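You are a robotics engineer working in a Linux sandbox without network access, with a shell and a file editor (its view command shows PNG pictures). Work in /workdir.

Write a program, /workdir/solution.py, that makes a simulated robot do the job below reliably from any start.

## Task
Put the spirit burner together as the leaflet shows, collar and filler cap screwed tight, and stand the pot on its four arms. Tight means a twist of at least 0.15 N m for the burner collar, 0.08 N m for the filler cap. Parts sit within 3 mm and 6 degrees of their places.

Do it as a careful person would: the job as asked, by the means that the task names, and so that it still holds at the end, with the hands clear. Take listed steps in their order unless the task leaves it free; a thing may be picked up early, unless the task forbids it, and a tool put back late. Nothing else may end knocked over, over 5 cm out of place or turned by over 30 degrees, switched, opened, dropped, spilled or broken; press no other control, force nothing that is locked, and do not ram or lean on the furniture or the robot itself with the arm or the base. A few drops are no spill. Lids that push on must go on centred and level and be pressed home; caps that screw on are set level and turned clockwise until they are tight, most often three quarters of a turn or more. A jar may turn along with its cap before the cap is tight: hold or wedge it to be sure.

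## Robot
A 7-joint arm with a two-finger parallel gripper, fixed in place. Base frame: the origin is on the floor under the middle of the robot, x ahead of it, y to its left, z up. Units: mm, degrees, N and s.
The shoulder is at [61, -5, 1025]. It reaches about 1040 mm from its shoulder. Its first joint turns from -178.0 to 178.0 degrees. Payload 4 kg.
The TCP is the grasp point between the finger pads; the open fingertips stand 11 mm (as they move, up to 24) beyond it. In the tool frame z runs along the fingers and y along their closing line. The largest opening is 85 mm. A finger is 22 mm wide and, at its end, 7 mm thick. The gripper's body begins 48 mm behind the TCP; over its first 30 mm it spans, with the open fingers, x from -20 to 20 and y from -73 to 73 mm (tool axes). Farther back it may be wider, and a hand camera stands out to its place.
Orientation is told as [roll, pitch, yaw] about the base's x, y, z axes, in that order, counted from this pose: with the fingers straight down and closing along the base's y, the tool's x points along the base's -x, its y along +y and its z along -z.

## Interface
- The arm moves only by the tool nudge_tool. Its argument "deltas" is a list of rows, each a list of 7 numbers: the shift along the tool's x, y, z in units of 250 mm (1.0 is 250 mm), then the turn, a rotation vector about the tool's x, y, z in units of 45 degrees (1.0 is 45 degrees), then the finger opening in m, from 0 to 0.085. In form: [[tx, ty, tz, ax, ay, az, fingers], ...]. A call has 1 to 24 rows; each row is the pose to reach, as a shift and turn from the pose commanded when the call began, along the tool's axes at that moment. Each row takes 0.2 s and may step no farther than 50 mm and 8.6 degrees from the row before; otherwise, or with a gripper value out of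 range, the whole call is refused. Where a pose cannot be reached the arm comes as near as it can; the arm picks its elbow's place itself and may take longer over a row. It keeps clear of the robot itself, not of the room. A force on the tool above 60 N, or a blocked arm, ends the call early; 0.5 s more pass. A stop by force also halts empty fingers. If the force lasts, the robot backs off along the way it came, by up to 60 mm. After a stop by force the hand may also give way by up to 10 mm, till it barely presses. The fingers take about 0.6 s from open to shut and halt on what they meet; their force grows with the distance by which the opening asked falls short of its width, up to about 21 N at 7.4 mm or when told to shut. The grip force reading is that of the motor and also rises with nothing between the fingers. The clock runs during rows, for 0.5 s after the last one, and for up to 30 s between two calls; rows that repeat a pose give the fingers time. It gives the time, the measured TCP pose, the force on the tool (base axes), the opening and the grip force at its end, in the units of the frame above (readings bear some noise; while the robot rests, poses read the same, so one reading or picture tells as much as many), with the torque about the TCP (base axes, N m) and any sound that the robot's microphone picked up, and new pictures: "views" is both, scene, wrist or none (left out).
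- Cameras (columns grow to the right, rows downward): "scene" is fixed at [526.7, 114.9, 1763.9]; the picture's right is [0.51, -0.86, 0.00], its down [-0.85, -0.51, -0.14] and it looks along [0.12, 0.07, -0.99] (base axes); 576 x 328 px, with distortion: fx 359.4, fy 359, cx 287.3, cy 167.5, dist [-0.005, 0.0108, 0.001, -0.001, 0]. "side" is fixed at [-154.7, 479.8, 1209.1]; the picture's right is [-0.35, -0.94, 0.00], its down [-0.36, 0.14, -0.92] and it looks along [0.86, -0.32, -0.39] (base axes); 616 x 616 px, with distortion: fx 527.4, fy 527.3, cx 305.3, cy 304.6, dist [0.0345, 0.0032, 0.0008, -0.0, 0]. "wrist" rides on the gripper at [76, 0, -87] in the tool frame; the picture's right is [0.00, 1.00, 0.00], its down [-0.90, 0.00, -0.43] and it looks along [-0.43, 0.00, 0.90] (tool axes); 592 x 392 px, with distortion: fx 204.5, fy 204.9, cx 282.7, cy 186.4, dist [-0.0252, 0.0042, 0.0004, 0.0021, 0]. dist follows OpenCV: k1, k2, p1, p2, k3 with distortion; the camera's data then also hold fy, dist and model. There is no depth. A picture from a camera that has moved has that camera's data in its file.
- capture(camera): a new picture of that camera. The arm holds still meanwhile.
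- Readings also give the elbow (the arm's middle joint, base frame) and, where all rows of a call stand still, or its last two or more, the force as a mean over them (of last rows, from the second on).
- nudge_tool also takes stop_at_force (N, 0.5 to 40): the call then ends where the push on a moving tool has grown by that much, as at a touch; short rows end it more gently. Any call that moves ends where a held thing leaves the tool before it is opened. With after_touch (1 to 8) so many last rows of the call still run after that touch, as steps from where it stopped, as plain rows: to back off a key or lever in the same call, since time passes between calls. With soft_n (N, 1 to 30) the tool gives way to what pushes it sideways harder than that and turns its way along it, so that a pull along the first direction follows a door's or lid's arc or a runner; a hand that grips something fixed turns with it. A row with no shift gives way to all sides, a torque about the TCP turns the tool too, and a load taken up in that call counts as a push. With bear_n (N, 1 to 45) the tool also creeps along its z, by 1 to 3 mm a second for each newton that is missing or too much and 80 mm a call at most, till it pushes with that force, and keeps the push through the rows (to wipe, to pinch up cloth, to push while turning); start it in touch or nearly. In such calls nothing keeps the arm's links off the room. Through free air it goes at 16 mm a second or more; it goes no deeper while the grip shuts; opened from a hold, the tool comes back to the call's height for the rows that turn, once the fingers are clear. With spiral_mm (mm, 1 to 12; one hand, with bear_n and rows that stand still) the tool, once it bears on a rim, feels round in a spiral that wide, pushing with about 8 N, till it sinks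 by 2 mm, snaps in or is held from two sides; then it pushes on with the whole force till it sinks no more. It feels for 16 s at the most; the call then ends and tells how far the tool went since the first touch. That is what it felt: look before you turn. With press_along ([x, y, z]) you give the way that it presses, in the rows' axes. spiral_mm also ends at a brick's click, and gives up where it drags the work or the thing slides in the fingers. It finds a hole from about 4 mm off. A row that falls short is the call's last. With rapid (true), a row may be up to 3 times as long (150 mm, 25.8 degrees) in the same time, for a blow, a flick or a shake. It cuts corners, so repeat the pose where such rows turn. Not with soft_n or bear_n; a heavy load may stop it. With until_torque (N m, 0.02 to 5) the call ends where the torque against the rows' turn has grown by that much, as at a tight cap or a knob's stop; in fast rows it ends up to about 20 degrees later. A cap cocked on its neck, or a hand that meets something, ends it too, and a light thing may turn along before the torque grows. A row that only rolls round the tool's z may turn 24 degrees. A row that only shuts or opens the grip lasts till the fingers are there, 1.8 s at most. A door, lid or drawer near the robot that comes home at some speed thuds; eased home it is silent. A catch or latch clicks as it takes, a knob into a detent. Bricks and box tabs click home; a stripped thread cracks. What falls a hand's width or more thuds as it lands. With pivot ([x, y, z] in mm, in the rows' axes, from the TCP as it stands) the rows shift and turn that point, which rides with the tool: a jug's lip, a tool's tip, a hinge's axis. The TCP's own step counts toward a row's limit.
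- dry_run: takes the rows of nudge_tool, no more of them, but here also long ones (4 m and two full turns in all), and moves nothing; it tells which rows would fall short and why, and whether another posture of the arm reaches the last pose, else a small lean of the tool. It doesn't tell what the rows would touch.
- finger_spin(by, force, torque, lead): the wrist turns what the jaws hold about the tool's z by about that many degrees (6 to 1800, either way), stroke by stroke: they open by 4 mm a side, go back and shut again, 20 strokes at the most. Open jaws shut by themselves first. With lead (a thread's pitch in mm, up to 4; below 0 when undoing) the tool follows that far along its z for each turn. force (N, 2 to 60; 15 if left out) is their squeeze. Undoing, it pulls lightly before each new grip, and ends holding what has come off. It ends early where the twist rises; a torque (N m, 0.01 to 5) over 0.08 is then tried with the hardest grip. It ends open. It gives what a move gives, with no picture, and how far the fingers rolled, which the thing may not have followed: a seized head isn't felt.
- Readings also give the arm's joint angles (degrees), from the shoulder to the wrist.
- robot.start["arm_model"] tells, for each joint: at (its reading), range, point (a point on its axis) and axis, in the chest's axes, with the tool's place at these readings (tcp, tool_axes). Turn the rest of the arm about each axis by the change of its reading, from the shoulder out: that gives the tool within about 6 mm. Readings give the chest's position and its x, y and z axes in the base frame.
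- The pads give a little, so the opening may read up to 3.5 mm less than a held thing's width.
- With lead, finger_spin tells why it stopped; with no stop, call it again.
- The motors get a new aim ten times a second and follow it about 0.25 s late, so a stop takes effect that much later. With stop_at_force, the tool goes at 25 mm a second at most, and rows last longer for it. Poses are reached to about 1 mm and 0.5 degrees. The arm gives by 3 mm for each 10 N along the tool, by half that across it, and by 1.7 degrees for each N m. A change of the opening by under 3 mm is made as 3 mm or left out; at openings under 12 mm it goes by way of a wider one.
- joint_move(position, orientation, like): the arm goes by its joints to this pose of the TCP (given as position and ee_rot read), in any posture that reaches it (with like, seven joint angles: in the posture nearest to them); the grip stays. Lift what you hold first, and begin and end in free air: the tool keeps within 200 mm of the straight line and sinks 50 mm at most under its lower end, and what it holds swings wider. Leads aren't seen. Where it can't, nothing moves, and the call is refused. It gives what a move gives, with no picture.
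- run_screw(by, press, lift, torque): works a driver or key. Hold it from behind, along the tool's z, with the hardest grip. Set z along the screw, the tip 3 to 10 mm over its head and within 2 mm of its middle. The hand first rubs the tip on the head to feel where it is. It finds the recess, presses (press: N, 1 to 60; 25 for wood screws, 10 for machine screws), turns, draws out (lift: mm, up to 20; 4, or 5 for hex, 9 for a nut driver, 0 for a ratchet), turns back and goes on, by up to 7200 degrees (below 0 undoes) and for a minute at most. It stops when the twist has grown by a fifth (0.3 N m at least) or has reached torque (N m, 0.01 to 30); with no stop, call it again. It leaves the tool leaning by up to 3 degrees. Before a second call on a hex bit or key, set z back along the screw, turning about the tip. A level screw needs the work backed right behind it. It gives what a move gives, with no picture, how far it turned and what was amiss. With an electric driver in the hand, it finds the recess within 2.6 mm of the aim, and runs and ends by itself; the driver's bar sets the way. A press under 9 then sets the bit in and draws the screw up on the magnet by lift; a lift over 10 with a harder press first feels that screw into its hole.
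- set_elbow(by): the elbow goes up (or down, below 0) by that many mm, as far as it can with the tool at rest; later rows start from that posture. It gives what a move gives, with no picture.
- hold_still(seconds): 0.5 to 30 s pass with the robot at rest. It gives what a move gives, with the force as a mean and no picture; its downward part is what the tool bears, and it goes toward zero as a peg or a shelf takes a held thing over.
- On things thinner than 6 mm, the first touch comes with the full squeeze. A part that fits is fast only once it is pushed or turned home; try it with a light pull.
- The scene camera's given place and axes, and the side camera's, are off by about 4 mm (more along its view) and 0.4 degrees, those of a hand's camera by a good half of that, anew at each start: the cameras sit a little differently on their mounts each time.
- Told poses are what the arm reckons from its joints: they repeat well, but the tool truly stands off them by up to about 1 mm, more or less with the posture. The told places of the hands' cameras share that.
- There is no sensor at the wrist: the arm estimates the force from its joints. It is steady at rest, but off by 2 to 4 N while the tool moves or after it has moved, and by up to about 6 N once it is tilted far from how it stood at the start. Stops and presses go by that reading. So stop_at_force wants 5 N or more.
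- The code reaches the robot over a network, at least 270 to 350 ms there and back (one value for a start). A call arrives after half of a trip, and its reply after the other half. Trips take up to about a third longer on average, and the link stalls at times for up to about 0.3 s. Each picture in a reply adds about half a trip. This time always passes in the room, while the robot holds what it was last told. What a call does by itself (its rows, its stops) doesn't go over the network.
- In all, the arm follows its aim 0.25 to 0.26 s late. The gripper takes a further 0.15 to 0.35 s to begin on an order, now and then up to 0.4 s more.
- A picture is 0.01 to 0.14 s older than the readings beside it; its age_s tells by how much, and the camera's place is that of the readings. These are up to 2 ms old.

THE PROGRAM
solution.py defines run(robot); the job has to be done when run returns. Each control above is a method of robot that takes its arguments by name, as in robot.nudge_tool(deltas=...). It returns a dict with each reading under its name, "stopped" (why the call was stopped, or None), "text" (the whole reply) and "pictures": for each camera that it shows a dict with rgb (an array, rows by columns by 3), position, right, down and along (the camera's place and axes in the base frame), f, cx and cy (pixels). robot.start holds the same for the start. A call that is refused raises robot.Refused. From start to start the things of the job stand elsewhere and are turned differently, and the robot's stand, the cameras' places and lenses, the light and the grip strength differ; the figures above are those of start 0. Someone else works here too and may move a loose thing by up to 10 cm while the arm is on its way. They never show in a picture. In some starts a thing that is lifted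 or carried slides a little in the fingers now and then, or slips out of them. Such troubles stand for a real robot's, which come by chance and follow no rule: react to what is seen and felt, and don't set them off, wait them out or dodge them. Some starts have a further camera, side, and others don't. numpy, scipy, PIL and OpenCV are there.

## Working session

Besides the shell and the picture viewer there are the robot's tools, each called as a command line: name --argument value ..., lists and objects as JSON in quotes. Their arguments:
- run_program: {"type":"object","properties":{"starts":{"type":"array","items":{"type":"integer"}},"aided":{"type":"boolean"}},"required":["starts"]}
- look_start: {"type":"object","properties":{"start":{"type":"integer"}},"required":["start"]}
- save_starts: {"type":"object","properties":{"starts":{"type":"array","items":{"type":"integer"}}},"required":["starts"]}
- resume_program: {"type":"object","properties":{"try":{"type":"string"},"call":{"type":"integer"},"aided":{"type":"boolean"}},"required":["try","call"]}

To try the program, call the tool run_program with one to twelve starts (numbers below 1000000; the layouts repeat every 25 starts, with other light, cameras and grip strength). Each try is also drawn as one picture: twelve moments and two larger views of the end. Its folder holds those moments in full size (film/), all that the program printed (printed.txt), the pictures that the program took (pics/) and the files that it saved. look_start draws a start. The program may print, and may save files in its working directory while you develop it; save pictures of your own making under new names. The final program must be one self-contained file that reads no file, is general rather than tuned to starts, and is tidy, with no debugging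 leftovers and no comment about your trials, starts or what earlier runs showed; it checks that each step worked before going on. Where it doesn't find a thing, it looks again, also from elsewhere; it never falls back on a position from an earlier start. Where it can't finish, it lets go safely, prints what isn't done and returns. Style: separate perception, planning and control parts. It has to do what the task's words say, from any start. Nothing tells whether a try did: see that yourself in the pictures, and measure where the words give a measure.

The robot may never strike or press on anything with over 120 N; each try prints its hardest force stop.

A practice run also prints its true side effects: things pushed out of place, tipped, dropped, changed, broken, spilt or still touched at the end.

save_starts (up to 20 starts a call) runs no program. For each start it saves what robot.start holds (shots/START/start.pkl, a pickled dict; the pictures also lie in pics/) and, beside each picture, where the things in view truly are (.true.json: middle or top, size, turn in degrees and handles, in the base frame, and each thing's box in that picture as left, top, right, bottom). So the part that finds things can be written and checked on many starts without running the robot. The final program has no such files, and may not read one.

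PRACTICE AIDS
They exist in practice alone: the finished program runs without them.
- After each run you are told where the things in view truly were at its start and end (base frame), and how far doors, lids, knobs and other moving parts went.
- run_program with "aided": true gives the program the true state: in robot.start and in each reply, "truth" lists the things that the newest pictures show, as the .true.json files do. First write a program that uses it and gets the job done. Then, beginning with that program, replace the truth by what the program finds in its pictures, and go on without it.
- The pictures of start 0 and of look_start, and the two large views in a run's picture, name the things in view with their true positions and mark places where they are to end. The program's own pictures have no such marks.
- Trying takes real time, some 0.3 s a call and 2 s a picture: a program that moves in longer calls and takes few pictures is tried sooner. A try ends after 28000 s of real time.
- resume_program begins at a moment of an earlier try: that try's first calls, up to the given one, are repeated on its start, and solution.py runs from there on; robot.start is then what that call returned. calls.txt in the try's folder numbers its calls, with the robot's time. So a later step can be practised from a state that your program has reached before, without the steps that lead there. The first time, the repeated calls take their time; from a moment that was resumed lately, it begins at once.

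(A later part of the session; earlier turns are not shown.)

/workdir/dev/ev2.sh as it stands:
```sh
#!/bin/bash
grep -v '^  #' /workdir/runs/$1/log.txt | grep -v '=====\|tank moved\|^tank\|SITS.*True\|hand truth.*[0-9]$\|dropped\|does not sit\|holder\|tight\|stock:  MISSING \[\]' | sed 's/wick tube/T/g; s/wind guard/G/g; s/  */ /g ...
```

```bash
cd /workdir && for s in 260 276 275; do echo "--- $s"; dev/ev2.sh 032_start$s 9000 | tr ';' '\n' | grep -v '^SITS\|^still' | sed 's/FOUND T err/F/; s/T: //; s/tilt //; s/ 12 2[06]$//; s/grip //' | tr '\n' ';' | cut -c1-1500; echo; done; ls tmp/*.pkl runs/03*/log.pkl 2>/dev/null | tr '\n' ' '
```

```text
--- 260
F [.1 .7 -.6] 1/0 1.00 .75;seat [. . 59.5] 180.00;DROP T 5 17 [-60.46 -54.39 90.58];LIES T [-96.74 -64.12 6.84] 90 err [-.8 .7 -.8] 90/90;F [-.8 .7 -.8] 90/90 .30 .64;board [-31.73 . 18.82] 82.50;F [-.7 1.3 -.8] 90/90 .30 .80;seat [16.48 . 51.39] 142.50;DROP T 10 24 [-106.83 -51.76 98.8];LIES T [-114.87 -69.69 6.84] 90 err [-1. 2.5 -.8] 90/90;F [-.2 2. -.8] 90/90 .30 .65;board [. -25. 17.53] 90.00 50 64;F [.4 1.5 -.8] 90/90 .30 .68;board [. -25. 17.53] 90.00 50 64;F [-1.2 1.8 -.8] 90/90 .30 .69;seat [16.48 . 51.39] 142.50;DROP T 12 18 [.15 -.3 73.11];LIES T [-100.83 -17.48 10.84] 81 err [.7 3.1 -.9] 85/81;F [1.9 1.2 -4.8] 90/81 .30 .48;board [-28.73 . 18.82] 82.50;F [-1.1 .9 -.8] 90/90 .30 .68;board [32. . 21.5] 90.00;F [-1.1 -.1 -.8] 90/90 .30 .85;board [-31.73 . 27.18] 97.50;F [.1 -.5 -.8] 90/90 .30 .76;board [32. . 21.5] 90.00;F [-.6 -.5 -.8] 90/90 .30 .80;board [-32. . 21.5] 90.00;F [-.5 -.3 -.8] 90/90 .30 .82;board [32. . 21.5] 90.00;F [-1.5 -.3 -.8] 90/90 .30 .82;board [-32. . 21.5] 90.00;F [-.8 1.1 -.8] 90/90 .30 .78;seat [16.48 . 51.39] 142.50;down [. . .] [.09 .04 5.66];real 2015;;;

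--- 276
F [.6 -.4 -.2] 1/0 1.00 .74;seat [. . 59.5] 180.00;DROP T 5 16 [-40.18 55.33 90.45];LIES T [-72.13 101.93 25.09] 0 err [.8 -.4 -.1] 0/0;F [.3 -.1 -.1] 0/0 .44 .60;seat [. . 59.5] 180.00;DROP T 6 13 [.13 -.06 89.8];LIES T [-35.27 144.02 6.09] 90 err [.5 .1 -.1] 90/90;F [.5 .1 -.1] 90/90 .30 .78;board [-3. 25. 17.53] 90.00 50 64;F [-.3 .2 -.1] 90/90 .30 .76;board [. -25. 17.53] 90.00 50 64;F [. -1.9 -.1] 90/90 .30 .75;seat [16.48 . 51.39] 142.50;DROP T 8 24 [10.17 138.24 102.44];LIES T [22.41 153.14 6.09] 90 err [.5 -.7 -.1] 90/90;F [. .1 -.1] 90/90 .30 .71;board [-36.91 . 31.28] 105.00;F [.3 .5 -.1] 90/90 .30 .74;board [32. . 21.5] 90.00;F [-.3 -. -.1] 90/90 .30 .74;board [31.73 . 27.18] 97.50;F [.8 -1.6 -.1] 90/90 .30 .76;board [. 25. 17.53] 90.00 50 64;F [1.1 -.3 -.1] 90/90 .30 .67;board [32. . 21.5] 90.00;F [1.8 .9 -.1] 90/90 .30 .74;seat [16.48 . 51.39] 142.50;down [. . .] [.28 -.59 4.22];real 1652;;;

--- 275
F [.3 -. -.2] 1/0 1.00 .78;seat [. . 59.5] 180.00;DROP T 9 17 [-12.64 -11.7 89.64];LIES T [-90.06 -85.98 6.34] 90 err [1.1 .7 -.3] 90/90;F [2.1 .7 -.3] 90/90 .30 .68;board [32. . 21.5] 90.00;F [-.5 1.9 -.3] 90/90 .30 .69;seat [16.48 . 51.39] 142.50;DROP T 12 24 [-31.73 24.32 100.3];LIES T [-92.39 -25.08 6.34] 90 err [-1.1 -1.7 -.3] 90/90;F [-1.1 -1.7 -.3] 90/90 .30 .69;board [. -25. 17.53] 90.00 50 64;F [-.3 1.1 -.3] 90/90 .30 .75;board [. -25. 17.53] 90.00 50 64;F [-1.1 .7 -.3] 90/90 .30 .71;board [. -25. 17.53] 90.00 50 64;SLID 2;F [-.1 1.4 -.3] 90/90 .30 .76;seat [13. . 58.21] 150.00;DROP T 12 23 [-71.5 -22.49 90.97];LIES T [-92.18 -24.39 11.34] 78 err [1. 4.4 2.5] 90/78;F [.5 -3.4 -5.8] 82/78 !!! .34 .46;board [30.91 . 14.72] 75.00;hand truth err [.8 -.3 -6.2] 93/89 !!!;F [-.6 1.5 -.3] 90/90 .30 .70;board [-32. . 21.5] 90.00;F [-.8 1. -.3] 90/90 .30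 .72;seat [16.48 . 52.89] 142.50;down [. . .] [-.42 .42 2.86];real 1639;;;

runs/030_start266/log.pkl tmp/bench22.pkl tmp/bench4.pkl tmp/cal8.pkl tmp/ly0.pkl tmp/ly1.pkl tmp/mounts.pkl tmp/rec0.pkl tmp/rec0_old.pkl tmp/rec1.pkl tmp/rec1_old.pkl tmp/stock0.pkl tmp/stock1.pkl 
```

```bash
cd /workdir && ls -la . src dev tmp | head -120 && wc -l src/* solution.py && cmp solution.py tmp/solution_027.py && echo same
```

```text
.:
total 140
drwxr-xr-x  10 agent agent  4096 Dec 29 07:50 .
drwxr-xr-x  22 root  root   4096 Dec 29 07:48 ..
drwxr-xr-x   2 agent agent  4096 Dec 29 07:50 __pycache__
drwxr-xr-x   2 agent agent  4096 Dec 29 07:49 dev
drwxr-xr-x   2 agent agent  4096 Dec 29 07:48 pics
drwxr-xr-x 181 agent agent  4096 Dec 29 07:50 runs
drwxr-xr-x  34 agent agent  4096 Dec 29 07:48 shots
-rw-r--r--   1 agent agent 95861 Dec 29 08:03 solution.py
drwxr-xr-x   2 agent agent  4096 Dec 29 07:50 src
drwxr-xr-x   3 agent agent  4096 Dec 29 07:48 start0
drwxr-xr-x   5 agent agent  4096 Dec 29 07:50 tmp

dev:
total 156
drwxr-xr-x  2 agent agent 4096 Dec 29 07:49 .
drwxr-xr-x 10 agent agent 4096 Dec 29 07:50 ..
-rwxr-xr-x  1 agent agent  103 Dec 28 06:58 build.sh
-rwxr-xr-x  1 agent agent  336 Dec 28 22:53 clean.sh
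-rw-r--r--  1 agent agent 1185 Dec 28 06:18 e1.py
-rw-r--r--  1 agent agent  202 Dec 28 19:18 e10.py
-rw-r--r--  1 agent agent 1274 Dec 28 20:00 e11.py
-rw-r--r--  1 agent agent 2445 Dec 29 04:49 e12.py
-rw-r--r--  1 agent agent 1161 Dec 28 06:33 e2.py
-rw-r--r--  1 agent agent  971 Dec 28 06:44 e3.py
-rw-r--r--  1 agent agent  886 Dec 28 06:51 e4.py
-rw-r--r--  1 agent agent 5158 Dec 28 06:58 e5.py
-rw-r--r--  1 agent agent  477 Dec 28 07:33 e6.py
-rw-r--r--  1 agent agent  711 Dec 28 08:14 e7.py
-rw-r--r--  1 agent agent  585 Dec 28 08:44 e8.py
-rw-r--r--  1 agent agent 2470 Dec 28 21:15 e9.py
-rw-r--r--  1 agent agent  506 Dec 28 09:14 ed.py
-rwxr-xr-x  1 agent agent  458 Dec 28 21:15 ev.sh
-rwxr-xr-x  1 agent agent  331 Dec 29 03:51 ev2.sh
-rw-r--r--  1 agent agent 5777 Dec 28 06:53 fit0.py
-rw-r--r--  1 agent agent 3061 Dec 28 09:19 hooks.py
-rwxr-xr-x  1 agent agent  460 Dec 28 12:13 l.sh
-rwxr-xr-x  1 agent agent  322 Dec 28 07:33 lg.sh
-rwxr-xr-x  1 agent agent  326 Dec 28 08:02 lg2.sh
-rw-r--r--  1 agent agent 1464 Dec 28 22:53 lib.py
-rw-r--r--  1 agent agent  697 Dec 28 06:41 m2.py
-rw-r--r--  1 agent agent  549 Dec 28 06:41 m3.py
-rw-r--r--  1 agent agent 2084 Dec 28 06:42 m4.py
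-rw-r--r--  1 agent agent 1787 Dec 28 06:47 m5.py
-rw-r--r--  1 agent agent 2047 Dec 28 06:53 m6.py
-rw-r--r--  1 agent agent 4304 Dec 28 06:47 meas.py
-rwxr-xr-x  1 agent agent  272 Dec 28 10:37 s.sh
-rw-r--r--  1 agent agent  988 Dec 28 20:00 state.py
-rw-r--r--  1 agent agent 2966 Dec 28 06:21 x0.py
-rw-r--r--  1 agent agent 4149 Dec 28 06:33 x1.py

src:
total 120
drwxr-xr-x  2 agent agent  4096 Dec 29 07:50 .
drwxr-xr-x 10 agent agent  4096 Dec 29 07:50 ..
-rw-r--r--  1 agent agent 10163 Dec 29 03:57 1_geometry.py
-rw-r--r--  1 agent agent  9708 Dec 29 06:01 2_catalogue.py
-rw-r--r--  1 agent agent  9988 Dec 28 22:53 3_views.py
-rw-r--r--  1 agent agent 22930 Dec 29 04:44 4_finding.py
-rw-r--r--  1 agent agent 22842 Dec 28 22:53 5_planning.py
-rw-r--r--  1 agent agent  4531 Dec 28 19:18 7_control.py
-rw-r--r--  1 agent agent 20465 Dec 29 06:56 8_job.py

tmp:
total 14604
drwxr-xr-x  5 agent agent    4096 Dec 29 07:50 .
drwxr-xr-x 10 agent agent    4096 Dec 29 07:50 ..
-rw-r--r--  1 agent agent  976505 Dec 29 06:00 a.png
-rw-r--r--  1 agent agent    3996 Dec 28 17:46 a.txt
-rw-r--r--  1 agent agent     597 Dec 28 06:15 all.py
-rw-r--r--  1 agent agent 2459556 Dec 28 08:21 b.png
-rw-r--r--  1 agent agent     855 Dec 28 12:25 b.txt
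-rw-r--r--  1 agent agent    6681 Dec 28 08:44 bench22.pkl
-rw-r--r--  1 agent agent    6515 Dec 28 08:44 bench4.pkl
-rw-r--r--  1 agent agent   99089 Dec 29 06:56 built.py
-rw-r--r--  1 agent agent   10315 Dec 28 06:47 cal8.pkl
-rw-r--r--  1 agent agent    1083 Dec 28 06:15 cam.py
-rw-r--r--  1 agent agent    5668 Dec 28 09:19 ed1.py
-rw-r--r--  1 agent agent    1349 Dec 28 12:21 ed10.py
-rw-r--r--  1 agent agent     400 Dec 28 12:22 ed11.py
-rw-r--r--  1 agent agent    1739 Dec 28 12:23 ed12.py
-rw-r--r--  1 agent agent     944 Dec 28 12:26 ed13.py
-rw-r--r--  1 agent agent    2142 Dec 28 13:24 ed14.py
-rw-r--r--  1 agent agent    4004 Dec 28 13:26 ed15.py
-rw-r--r--  1 agent agent     520 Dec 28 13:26 ed16.py
-rw-r--r--  1 agent agent    5855 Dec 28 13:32 ed17.py
-rw-r--r--  1 agent agent     945 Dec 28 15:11 ed18.py
-rw-r--r--  1 agent agent    2695 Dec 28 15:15 ed19.py
-rw-r--r--  1 agent agent    5341 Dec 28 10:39 ed2.py
-rw-r--r--  1 agent agent    4628 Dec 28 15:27 ed20.py
-rw-r--r--  1 agent agent     210 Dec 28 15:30 ed21.py
-rw-r--r--  1 agent agent     897 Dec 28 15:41 ed22.py
-rw-r--r--  1 agent agent     231 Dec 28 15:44 ed23.py
-rw-r--r--  1 agent agent   10175 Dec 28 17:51 ed24.py
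-rw-r--r--  1 agent agent     271 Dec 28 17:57 ed25.py
-rw-r--r--  1 agent agent    1130 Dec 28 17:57 ed26.py
-rw-r--r--  1 agent agent     187 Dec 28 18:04 ed27.py
-rw-r--r--  1 agent agent     315 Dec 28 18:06 ed28.py
-rw-r--r--  1 agent agent    3208 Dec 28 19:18 ed29.py
-rw-r--r--  1 agent agent   22507 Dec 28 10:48 ed3.py
-rw-r--r--  1 agent agent    3222 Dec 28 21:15 ed30.py
-rw-r--r--  1 agent agent    9412 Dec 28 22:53 ed31.py
-rw-r--r--  1 agent agent     814 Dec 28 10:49 ed4.py
-rw-r--r--  1 agent agent    1984 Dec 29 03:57 ed40.py
-rw-r--r--  1 agent agent     961 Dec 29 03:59 ed41.py
-rw-r--r--  1 agent agent    3273 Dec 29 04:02 ed42.py
-rw-r--r--  1 agent agent    2241 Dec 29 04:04 ed43.py
-rw-r--r--  1 agent agent    1559 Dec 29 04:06 ed44.py
-rw-r--r--  1 agent agent    1577 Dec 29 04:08 ed45.py
-rw-r--r--  1 agent agent     391 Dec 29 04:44 ed46.py
-rw-r--r--  1 agent agent     981 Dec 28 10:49 ed5.py
-rw-r--r--  1 agent agent     507 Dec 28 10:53 ed6.py
-rw-r--r--  1 agent agent    4890 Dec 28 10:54 ed7.py
-rw-r--r--  1 agent agent    6856 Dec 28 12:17 ed8.py
-rw-r--r--  1 agent agent     737 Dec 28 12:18 ed9.py
-rw-r--r--  1 agent agent     709 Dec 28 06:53 g.py
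-rw-r--r--  1 agent agent     739 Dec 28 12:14 hs.py
-rw-r--r--  1 agent agent     557 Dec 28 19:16 j1.py
   278 src/1_geometry.py
   189 src/2_catalogue.py
   208 src/3_views.py
   449 src/4_finding.py
   436 src/5_planning.py
   106 src/7_control.py
   434 src/8_job.py
  2026 solution.py
  4126 total
same
```

```bash
cd /workdir && cat src/5_planning.py
```

```text
# ======================================================================================
# Planning
# ======================================================================================

DOWN = np.diag([1.0, -1, -1])
MOST_ROLL = 162
MOST_LEAN = 60
LEAST_REACH, MOST_REACH = 270, 731
STEP, CARRY_STEP = 45, 18
LIFT = 30
HOVER = 13
SAG = 8
PITCHES = [*np.arange(-180, -20, 7.5), *range(-20, 21, 2), *np.arange(22.5, 180, 7.5)]
POSTURE_LEEWAY = (100, 75, 102, 80, 95, 120, 360)
REGRIP_COST = 4
STROKE = 100
# The board's surroundings are not known. For bands of height over the board: how far beyond its edge the hand may go.
LEEWAY = ((-np.inf, 68, 26), (68, 195, 40), (195, 285, 140))


def pointing_down(heading):
    """The tool's axes with the fingers straight down and the camera's side toward a heading."""
    return turn(Z * heading) @ DOWN


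def lean_and_heading(axes):
    lean = turn_between(-Z, axes[:, 2])
    return lean, bearing(turn(-lean) @ axes[:, 0])


def plain_roll(tool):
    """About what the last joint reads at a pose that does not lean."""
    return wrap(lean_and_heading(tool.R)[1] - bearing(tool.p - SHOULDER))


def to_wrist(tool):
    return tool.p - WRIST_LENGTH * tool.axis - SHOULDER


def strain(tool):
    """0 where the arm takes a pose with ease, more near its limits and infinite beyond them."""
    reach = to_wrist(tool)
    length, left = norm(reach), unit(np.cross(Z, reach))
    if not LEAST_REACH < length < MOST_REACH or norm(reach[:2]) < 150:
        return np.inf
    dip = np.arccos((length ** 2 + FOREARM ** 2 - UPPER_ARM ** 2) / (2 * length * FOREARM))
    forearm = turn(left * np.degrees(dip)) @ unit(reach)
    hinge = np.cross(forearm, tool.axis)
    sense = np.copysign(1, hinge @ left)
    hinge *= sense
    roll = np.degrees(np.arctan2(tool.R[:, 0] @ hinge, tool.R[:, 0] @ np.cross(tool.axis, hinge)))
    roll, bend = max(abs(roll), abs(plain_roll(tool))), angle_between(forearm, tool.axis)
    if roll > MOST_ROLL or bend > 110:
        return np.inf
    swing = angle_between(hinge, left)
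    excesses = (roll - 100) / 40, (length - 710) / 25, (bend - 95) / 15, (-sense * bend - 10) / 25, (swing - 45) / 30
    return sum(max(0, excess) for excess in excesses)


def plain_posture(tool):
    """About what the joints read at a pose when the elbow is up and neither shoulder nor wrist is turned over."""
    return np.array([bearing(to_wrist(tool)), 45, 0, 80, 0, 50, plain_roll(tool)])


def within_reach(tool):
    """The pose leaned outward as little as it takes to reach it."""
    outward = np.cross(unit(at_height(tool.p - SHOULDER, 0)), Z)
    leaned = (tool.turned(outward * lean, tool.p) for lean in range(0, 45, 2))
    return next((pose for pose in leaned if norm(to_wrist(pose)) < MOST_REACH - 6), tool)


def turning(start, goal):
    """The cost of rolling the wrist from one pose to another."""
    return abs(plain_roll(goal) - plain_roll(start)) / 200


def passage(start, goals, joint, step=STEP, swing=8):
    """Poses along straight lines through the goals, turning the way that keeps the last joint in range."""
    poses, roll = [], joint + wrap(plain_roll(start) - joint)
    for goal in goals:
        (lean, heading), (new_lean, new_heading) = lean_and_heading(start.R), lean_and_heading(goal.R)
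        change = wrap(new_heading - heading)
        if abs(change) > 20:
            change += 360 * round((plain_roll(goal) - roll - change) / 360)
        count = int(max(norm(goal.p - start.p) / step, np.hypot(change, 1.3 * norm(new_lean - lean)) / swing)) + 1
        for share in np.arange(1, count + 1) / count:
            axes = turn(lean + share * (new_lean - lean)) @ pointing_down(heading + share * change)
            poses.append(Pose(start.p + share * (goal.p - start.p), axes))
        start, roll = goal, roll + change + wrap(plain_roll(goal) - roll - change)
    return poses


def cheapest(options, appraise, patience=400):
    """The best of the options, pairs of a cost and an item. appraise gives an item's further cost and its result.

    Once one will do, only so many more are tried as patience allows.
    """
    least, best = np.inf, None
    for cost, item in sorted(options, key=lambda option: option[0]):
        patience -= least < np.inf
        if cost >= least or patience < 0:
            break
        further, result = appraise(item)
        if cost + further < least:
            least, best = cost + further, result
    return least, best


@functools.cache
def hand_points(opening):
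    """Points all over the hand, and how far each has to stay from the ground."""
    solids = (*fingers(opening).solids, *HAND_BODY)
    margins = [0.6] * 2 + [1.5] * 6 + [8] * (len(solids) - 8)
    points = [s.pose.to_outer(np.vstack([s.corners[:12], s.rims[0][::1 + int(np.sqrt(2 * margin))]]))
              for s, margin in zip(solids, margins)]
    tips = [(x * PAD_HALF_WIDTH, y * (opening / 2 + 4), tip_reach(opening)) for x in (-1, 1) for y in (-1, 1)]
    points[0] = np.vstack([points[0], tips])
    return np.vstack(points), np.concatenate([np.full(len(p), margin) for p, margin in zip(points, margins)])


@functools.cache
def approaches(part):
    """The ways to come at a part: each a hold, the tool's pitch against its line and the tool's pose on the part."""
    found = []
    for hold in part.holds:
        for closing, pitch in itertools.product(hold.closings, PITCHES):
            way = turn(closing * pitch) @ -hold.line
            axes = np.transpose([np.cross(closing, way), closing, way])
            found.append((hold, pitch, Pose(hold.centre + way * (hold.depth - tip_reach(hold.width)), axes)))
    return found


@functools.cache
def bites(hold, pitch):
    """Where the hold's centre may lie on the pads, with the tool pitched against its line; each with a cost."""
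    line = np.linspace(-0.5, 0.5, 25) * hold.length

    def contact(side, depth, angle):
        back, across = depth + line * np.cos(np.radians(angle)), side + line * np.sin(np.radians(angle))
        inside = np.min([PAD_HALF_WIDTH - abs(across), back, PAD_LENGTH - back], axis=0)
        return np.clip(inside / 4, 0, 1).mean() * (inside.max() > 1.5)

    found = []
    for side, deeper in itertools.product((0, -3, 3, -6, 6, -9, 9), np.arange(-9, 9.1, 1.5)):
        share = contact(side, hold.depth + deeper, pitch) / contact(0, hold.depth, 0)
        if share > 0.15:
            cost = 3 * max(0, 1 - share) + (side / 8) ** 2 + abs(deeper) / 10
            found.append((cost, np.array([side, 0, tip_reach(hold.width) - hold.depth - deeper])))
    # A thin plate that lies flat can only be nipped with the pads' lowest corners.
    if hold.plate and 30 <= abs(pitch) <= 90:
        down = turn(Y * np.copysign(90 - abs(pitch), pitch)) @ Z
        corner = np.array([PAD_HALF_WIDTH * np.sign(round(down[0], 2)), 0, tip_reach(hold.width)])
        found.append((3, corner - 1.1 * down))
    return found


def settings(part, axis, regrip=REGRIP_COST):
    """The tool's leans that set a part down, given its axis in the tool's frame. Each comes with a cost, which counts
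    the further grips that it takes to stand the part up."""
    found = []
    for lean in np.arange(-50, 51, 2.5):
        tilt = angle_between(DOWN @ turn(Y * lean) @ axis, Z)
        steep = abs(lean) / 100 + max(0, abs(lean) - 42) / 8
        if tilt < 0.45 * part.tipping:
            found.append((steep + 4 * tilt / part.tipping, lean))
        elif 80 < tilt < 110:
            found.append((steep + regrip + abs(tilt - 92) / 15, lean))
        elif tilt > 170:
            found.append((steep + 2 * regrip + (180 - tilt) / 15, lean))
    return sorted(found)[:5]


@dataclass
class Grip:
    """A part in the hand: its pose in the tool's frame, and whether it goes to its seat, a slot or the board so."""
    part: Thing
    held: Pose
    width: float
    opening: float
    goal: str
    slid: float = 0

    @property
    def stand_off(self):
        """The tool's step back that takes the fingertips well clear of the part."""
        innermost = self.held.to_outer(self.part.shape.solids[0].corners)[:, 2].min()
        return Pose(Z * (innermost - tip_reach(self.width) - 22))

    @property
    def screwing(self):
        """Whether the part is one that screws on, and lies on the tool's axis."""
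        return bool(self.part.torque) and self.held.tilt > 178 and norm(self.held.p[:2]) < 1.2


def probes(part, on_tank):
    """Where to try a part in turn, as offsets in its berth's frame, each with whether to feel round there. Bearing on
    a rim would swing an arm in the fingers or shove the light rack, so an arm is first just tried a little aside."""
    if not on_tank:
        return [(aside, False) for aside in (0 * X, 0.9 * Y, -0.9 * Y, 1.1 * X, 2.2 * X, -1.1 * X)]
    return [(X * aside, False) for aside in (0, 2.6, -2.6, 5) if part in ARMS] + [(0 * X, True)] * 3


def central_grip(part):
    """The plain grip from above."""
    hold = part.holds[0]
    held = Pose(Z * (hold.centre[2] + tip_reach(hold.width) - hold.depth), DOWN)
    return Grip(part, held, hold.width, hold.width + 12, "seat")


class Planner:
    """Chooses where to look from, how to grip, where to set down and which way to go."""

    def __init__(self, bench):
        self.bench = bench
        self.taken_from = collections.defaultdict(list)

    def trespass(self, points):
        beyond, heights = self.bench.beyond(points), points[:, 2] - self.bench.level
        return sum(beyond[(heights > low) & (heights <= high)].max(initial=free) - free
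                   for low, high, free in LEEWAY) / 10

    def crowding(self, points, room, without=None):
        """0 where the points have that much room to all things, more as they come closer, infinite at a touch."""
        gaps = np.array([body.gap(points, room) for body in self.bench.bodies(without)])
        return np.inf if gaps.min() < 0.3 else 3 * ((1 - gaps / room) ** 2).sum()

    def hazard(self, tool, opening, room, without=None):
        points, margins = hand_points(round(opening))
        points = tool.to_outer(points)
        if (points[:, 2] - margins < self.bench.ground(points, 1)).any():
            return np.inf
        return self.crowding(points, room, without)

    def exposure(self, tool, opening, room, without=None):
        """All that speaks against a pose of the hand."""
        return self.trespass(tool.to_outer(hand_points(round(opening))[0])) + self.hazard(tool, opening, room, without)

    def route(self, start, goal, joint, opening, grip=None):
        """Poses from the start to the goal, no higher than it takes to keep clear."""
        def appraise(vias):
            poses, cost = passage(start, vias, joint, 18), 0
            for tool in poses[:-1]:
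                points = tool.to_outer(hand_points(round(opening))[0])
                if grip:
                    load = (tool @ grip.held).to_outer(grip.part.shape.skin)
                    points = np.vstack([points, load, load - Z * SAG])
                low = max(0, self.bench.level + 20 - points[:, 2].min()) / 5
                out_of_reach = not LEAST_REACH - 8 < norm(to_wrist(tool)) < MOST_REACH + 2
                cost += min(self.crowding(points, 22), 300) + (self.trespass(points) + low) / 3 + 100 * out_of_reach
            return cost, passage(start, vias, joint, CARRY_STEP if grip else STEP)

        board, options = self.bench.board.pose, [(0, [goal])]
        inner = np.r_[np.maximum(BOARD_HALF - 100, 0), 0]
        middle = board.to_outer(np.clip(board.to_inner((start.p + goal.p) / 2), -inner, inner))
        for level in {max(start.p[2], goal.p[2], self.bench.level + rise) for rise in (0, 90, 120, 150, 190, 230)}:
            up, over = (within_reach(Pose(at_height(end.p, level), end.R)) for end in (start, goal))
            turning_round = [within_reach(Pose(at_height(middle, level), end.R)) for end in (start, goal)]
            climb = (2 * level - start.p[2] - goal.p[2]) / 300
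            options += [(climb + 0.1, [up, over, goal]), (climb + 1, [up, *turning_round, over, goal])]
        return cheapest(options, appraise)[1]

    def vantage(self, start, point, size, eyes):
        """The best pose for seeing all within a size of a point from one of the eyes, pairs of a cost and a place."""
        outward = np.cross(unit(at_height(point - SHOULDER, 0)), Z)
        around = point + size * np.array([X, -X, Y, -Y, 0 * Z])
        options = []
        for heading, lean in itertools.product(range(0, 360, 30), (0, 15, 30)):
            axes = turn(outward * lean) @ pointing_down(heading)
            extra = lean / 40 + turning(start, Pose(point, axes))
            for cost, eye in eyes:
                x, y, z = (point - eye) @ axes @ CAMERA_MOUNT.R
                if abs(x) < 0.85 * z and 1.6 * size - 0.7 * z < y < 0.6 * z:
                    options.append((cost + extra, Pose(eye - axes @ CAMERA_MOUNT.p, axes)))

        def appraise(tool):
            cost = strain(tool)
            if cost < np.inf:
                eye = tool.to_outer(CAMERA_MOUNT.p)
                blockers = [Body(fingers(round(FULL_OPENING)), tool),
                            *[body for body in self.bench.bodies() if body.gap(around, 2) == 2]]
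                cost += 3 * np.any([body.hides(eye, around) for body in blockers], axis=0).mean()
                cost += self.exposure(tool, FULL_OPENING, 25)
            return cost, tool

        return cheapest(options, appraise)[1]

    def lookouts(self, start, body, count):
        """Poses that show a body from near by and from different sides."""
        point, size = body.middle, max(15, 0.6 * body.shape.radius)
        rays = [turn(Z * side) @ turn(Y * slant) @ Z for slant in (20, 36) for side in range(0, 360, 30)] + [Z]
        chosen, poses = [], []
        for _ in range(count):
            eyes = []
            for ray, rise in itertools.product(rays, (0, 40, 90)):
                apart = min([angle_between(ray, other) for other in chosen] or [20 + angle_between(ray, Z)])
                eyes.append((max(0, 55 - apart) / 15 + rise / 50, point + ray / ray[2] * (118 + 1.6 * size + rise)))
            tool = self.vantage(poses[-1] if poses else start, point, size, eyes)
            if tool is not None:
                poses.append(tool)
                chosen.append(unit(tool.to_outer(CAMERA_MOUNT.p) - point))
        return poses

    def stations(self, round_number):
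        """Two rows of poses that show the board and its edges from above, other ones in each round."""
        board = self.bench.board.pose
        if board.to_inner(SHOULDER)[1] > 0:
            board = board @ upright(0 * Z, 180)
        end, far, swing = ((230, 135, 0), (265, 170, 25), (200, 170, -25))[round_number % 3]
        row = np.linspace(-end, end, 4)
        eyes = [Pose(board.to_outer((x, y, 300)), pointing_down(board.yaw + 90 + angle))
                for xs, y, angle in ((row[::-1], far - 210, swing), (row, far, 0)) for x in xs]
        return [within_reach(eye @ Pose(-CAMERA_MOUNT.p)) for eye in eyes]

    def allot_arms(self):
        """The arms are all alike: shares them out among the free sockets so that the robot is strained least."""
        bench = self.bench
        parts = [part for part in ARMS if part in bench.loose]
        racked = [bench.loose[part] for part in parts if part in bench.stowed]

        @functools.cache
        def effort(part, body):
            ends = [bench.tank.pose @ part.seat] + [body.pose] * (body in racked)
            holds, steepest, count = (part.holds[:1], 20, 8) if body in racked else (part.holds[:2], 45, 1)
            costs = [abs(pitch) / 30 + sum(strain((end @ tool).shifted(Z * LIFT)) for end in ends)
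                     for hold, pitch, tool in approaches(part)
                     if hold in holds and abs(pitch) <= steepest and (body.pose @ tool).tilt > 130]
            return np.minimum(sorted(costs + [10])[:count], 10).mean()

        orders = itertools.permutations(bench.loose[part] for part in parts)
        order = min(orders, key=lambda bodies: sum(map(effort, parts, bodies)))
        bench.loose.update(zip(parts, order))
        bench.stowed = bench.stowed - set(ARMS) | {part for part in parts if bench.loose[part] in racked}

    def grip(self, start, part, body, tries=0):
        """The best grip on a part: one that takes it to its seat, else one that sets it down in a better way. The
        more tries it has had, the more it counts to get on."""
        options, regrip = [], REGRIP_COST * np.clip(tries, 1, 3)
        self.taken_from[part].append(body.pose)
        for hold, pitch, on_part in approaches(part):
            tool, axes = body.pose @ on_part, on_part.R.T
            lean = 180 - tool.tilt
            if lean > MOST_LEAN:
                continue
            cost = max(strain(tool), strain(tool.shifted(Z * LIFT))) + part.holds.index(hold) / 2 + lean / 50
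            cost += turning(start, tool) + 4 * abs(tool.R[2, 1])
            cost += self.trespass(tool.to_outer(hand_points(round(min(hold.width + 14, FULL_OPENING)))[0]))
            standing = body.pose.tilt < 5 and abs(pitch) <= 30
            slender = not part.tipping and abs(pitch) <= 50
            if hold.line[2] and (standing or slender):
                options.append((cost + abs(pitch) / 30 + bool(pitch and part.torque), (hold, pitch, axes, "seat")))
            if slender and part in ARMS and part not in self.bench.stowed:
                options.append((cost + abs(pitch) / 30 + regrip, (hold, pitch, axes, "slot")))
            for further, _ in settings(part, axes[:, 2], regrip)[:1]:
                options.append((cost + regrip + further, (hold, pitch, axes, "board")))
        return cheapest(options, lambda option: self.appraise_grip(part, body, *option), 60)[1]

    def appraise_grip(self, part, body, hold, pitch, axes, goal):
        """The cost and the grip for the best place of the part on the pads, with the tool turned as given."""
        def appraise(option):
            place, spare = option
            wide = min(hold.width + spare, FULL_OPENING)
            grip = Grip(part, Pose(place - axes @ hold.centre, axes), hold.width, wide, goal)
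            tool = body.pose @ grip.held.inverse()
            for opening, back in ((grip.width, 0), (grip.width + 6, 0), (wide, 0), (wide, 12), (wide, 30)):
                points, margins = hand_points(round(opening))
                points = tool.to_outer(points - Z * back)
                if (points[:, 2] - margins < self.bench.ground(points, 1)).any():
                    return np.inf, None
                if opening > grip.width and body.gap(points, 2) < 2:
                    return np.inf, None
            return max(self.hazard(tool.shifted(tool.axis * -back), wide, 6, part) for back in (0, 15, 35)), grip

        options = [(bite_cost + spare_cost, (place, spare)) for bite_cost, place in bites(hold, pitch)
                   for spare_cost, spare in ((0, 14), (0.6, 8)) if not (goal == "seat" and place[0] and part.torque)]
        cost, grip = cheapest(options, appraise, 12)
        if grip and goal != "board":
            berths = [self.bench.seat(part)] if goal == "seat" else self.bench.free_slots(part)
            docking = self.docking(body.pose @ grip.held.inverse(), grip, berths, patience=0)[0]
            cost += docking if part.keyed or docking == np.inf else 0
        return cost, grip

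    def docking(self, start, grip, berths, patience=72):
        """The cost of the best of the berths for a gripped part, and that berth with the part turned the best way.
        For a part that screws on, that is where each stroke begins."""
        part, options = grip.part, []
        for berth, yaw in itertools.product(berths, [0] if part.keyed else range(0, 360, 5 if grip.screwing else 15)):
            berth = replace(berth, seat=berth.seat @ upright(0 * Z, yaw))
            tool = berth.host.pose @ berth.seat @ grip.held.inverse()
            options.append((turning(start, tool) / 2, (berth, tool)))

        def appraise(option):
            berth, tool = option
            poses = [tool.turned(-Z * angle, tool.p) for angle in (np.linspace(0, STROKE, 5) if grip.screwing else [0])]
            cost = max(map(strain, [*poses, tool.shifted(Z * (berth.entry + HOVER - berth.seat.p[2]))]))
            if cost < np.inf:
                cost += max(self.exposure(pose, grip.width + 12, 8, part) for pose in poses)
            return cost, berth

        return cheapest(options, appraise, patience)

    def resting(self, start, grip):
        """The tool's pose for setting a part down on a free spot of the board, as nearly upright as may be."""
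        part, bench = grip.part, self.bench
        places = bench.board.pose.to_outer(grid(*(BOARD_HALF - 45), 25).reshape(-1, 3))
        free = np.min([body.shape.distance(body.pose.to_inner(places + Z * 4)) for body in bench.bodies(part)], axis=0)
        costs = norm(places - start.p) / 400 + np.maximum(0, part.shape.radius + 55 - free) / 15
        costs += np.maximum(0, bench.beyond(places) + 90) / 50
        hand, margins = hand_points(round(grip.width))
        options = []
        for cost, lean in settings(part, grip.held.axis) or [(0, 0)]:
            leaning = Pose(R=DOWN @ turn(Y * lean))
            body = Body(part.shape, leaning @ grip.held)
            foot = body.corners[:, 2].min()
            lowest = min(foot, (leaning.to_outer(hand)[:, 2] - margins).min())
            leaning = leaning.shifted(-at_height(body.pose.to_outer(part.shape.heart), lowest))
            for index, heading in itertools.product(np.argsort(costs)[:30], range(0, 360, 30)):
                tool = upright(places[index], heading) @ leaning
                total = cost + (foot - lowest) / 5 + costs[index] + turning(start, tool)
                options.append((total, (tool, places[index])))

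        def appraise(option):
            tool, place = option
            body = Body(part.shape, tool @ grip.held)
            cost = max(strain(tool), strain(tool.shifted(Z * 60)))
            if cost < np.inf:
                cost += self.exposure(tool.shifted(Z), grip.opening, 20, part) + self.crowding(body.corners, 25, part)
            if cost < np.inf and body.pose.tilt > 60:
                side = bearing(body.pose.axis)
                slanting = Pose(R=turn(Y * 47) @ pointing_down(180))
                next_grip = upright(place + Z * 32 + direction(side) * 18, side) @ slanting
                cost += min(6, strain(next_grip) + self.exposure(next_grip, grip.opening, 10, part))
                cost += 3 * sum(norm(body.pose.p - pose.p) < 50 and angle_between(body.pose.axis, pose.axis) < 40
                                for pose in self.taken_from[part])
            return cost, tool

        return cheapest(options, appraise)[1]
```

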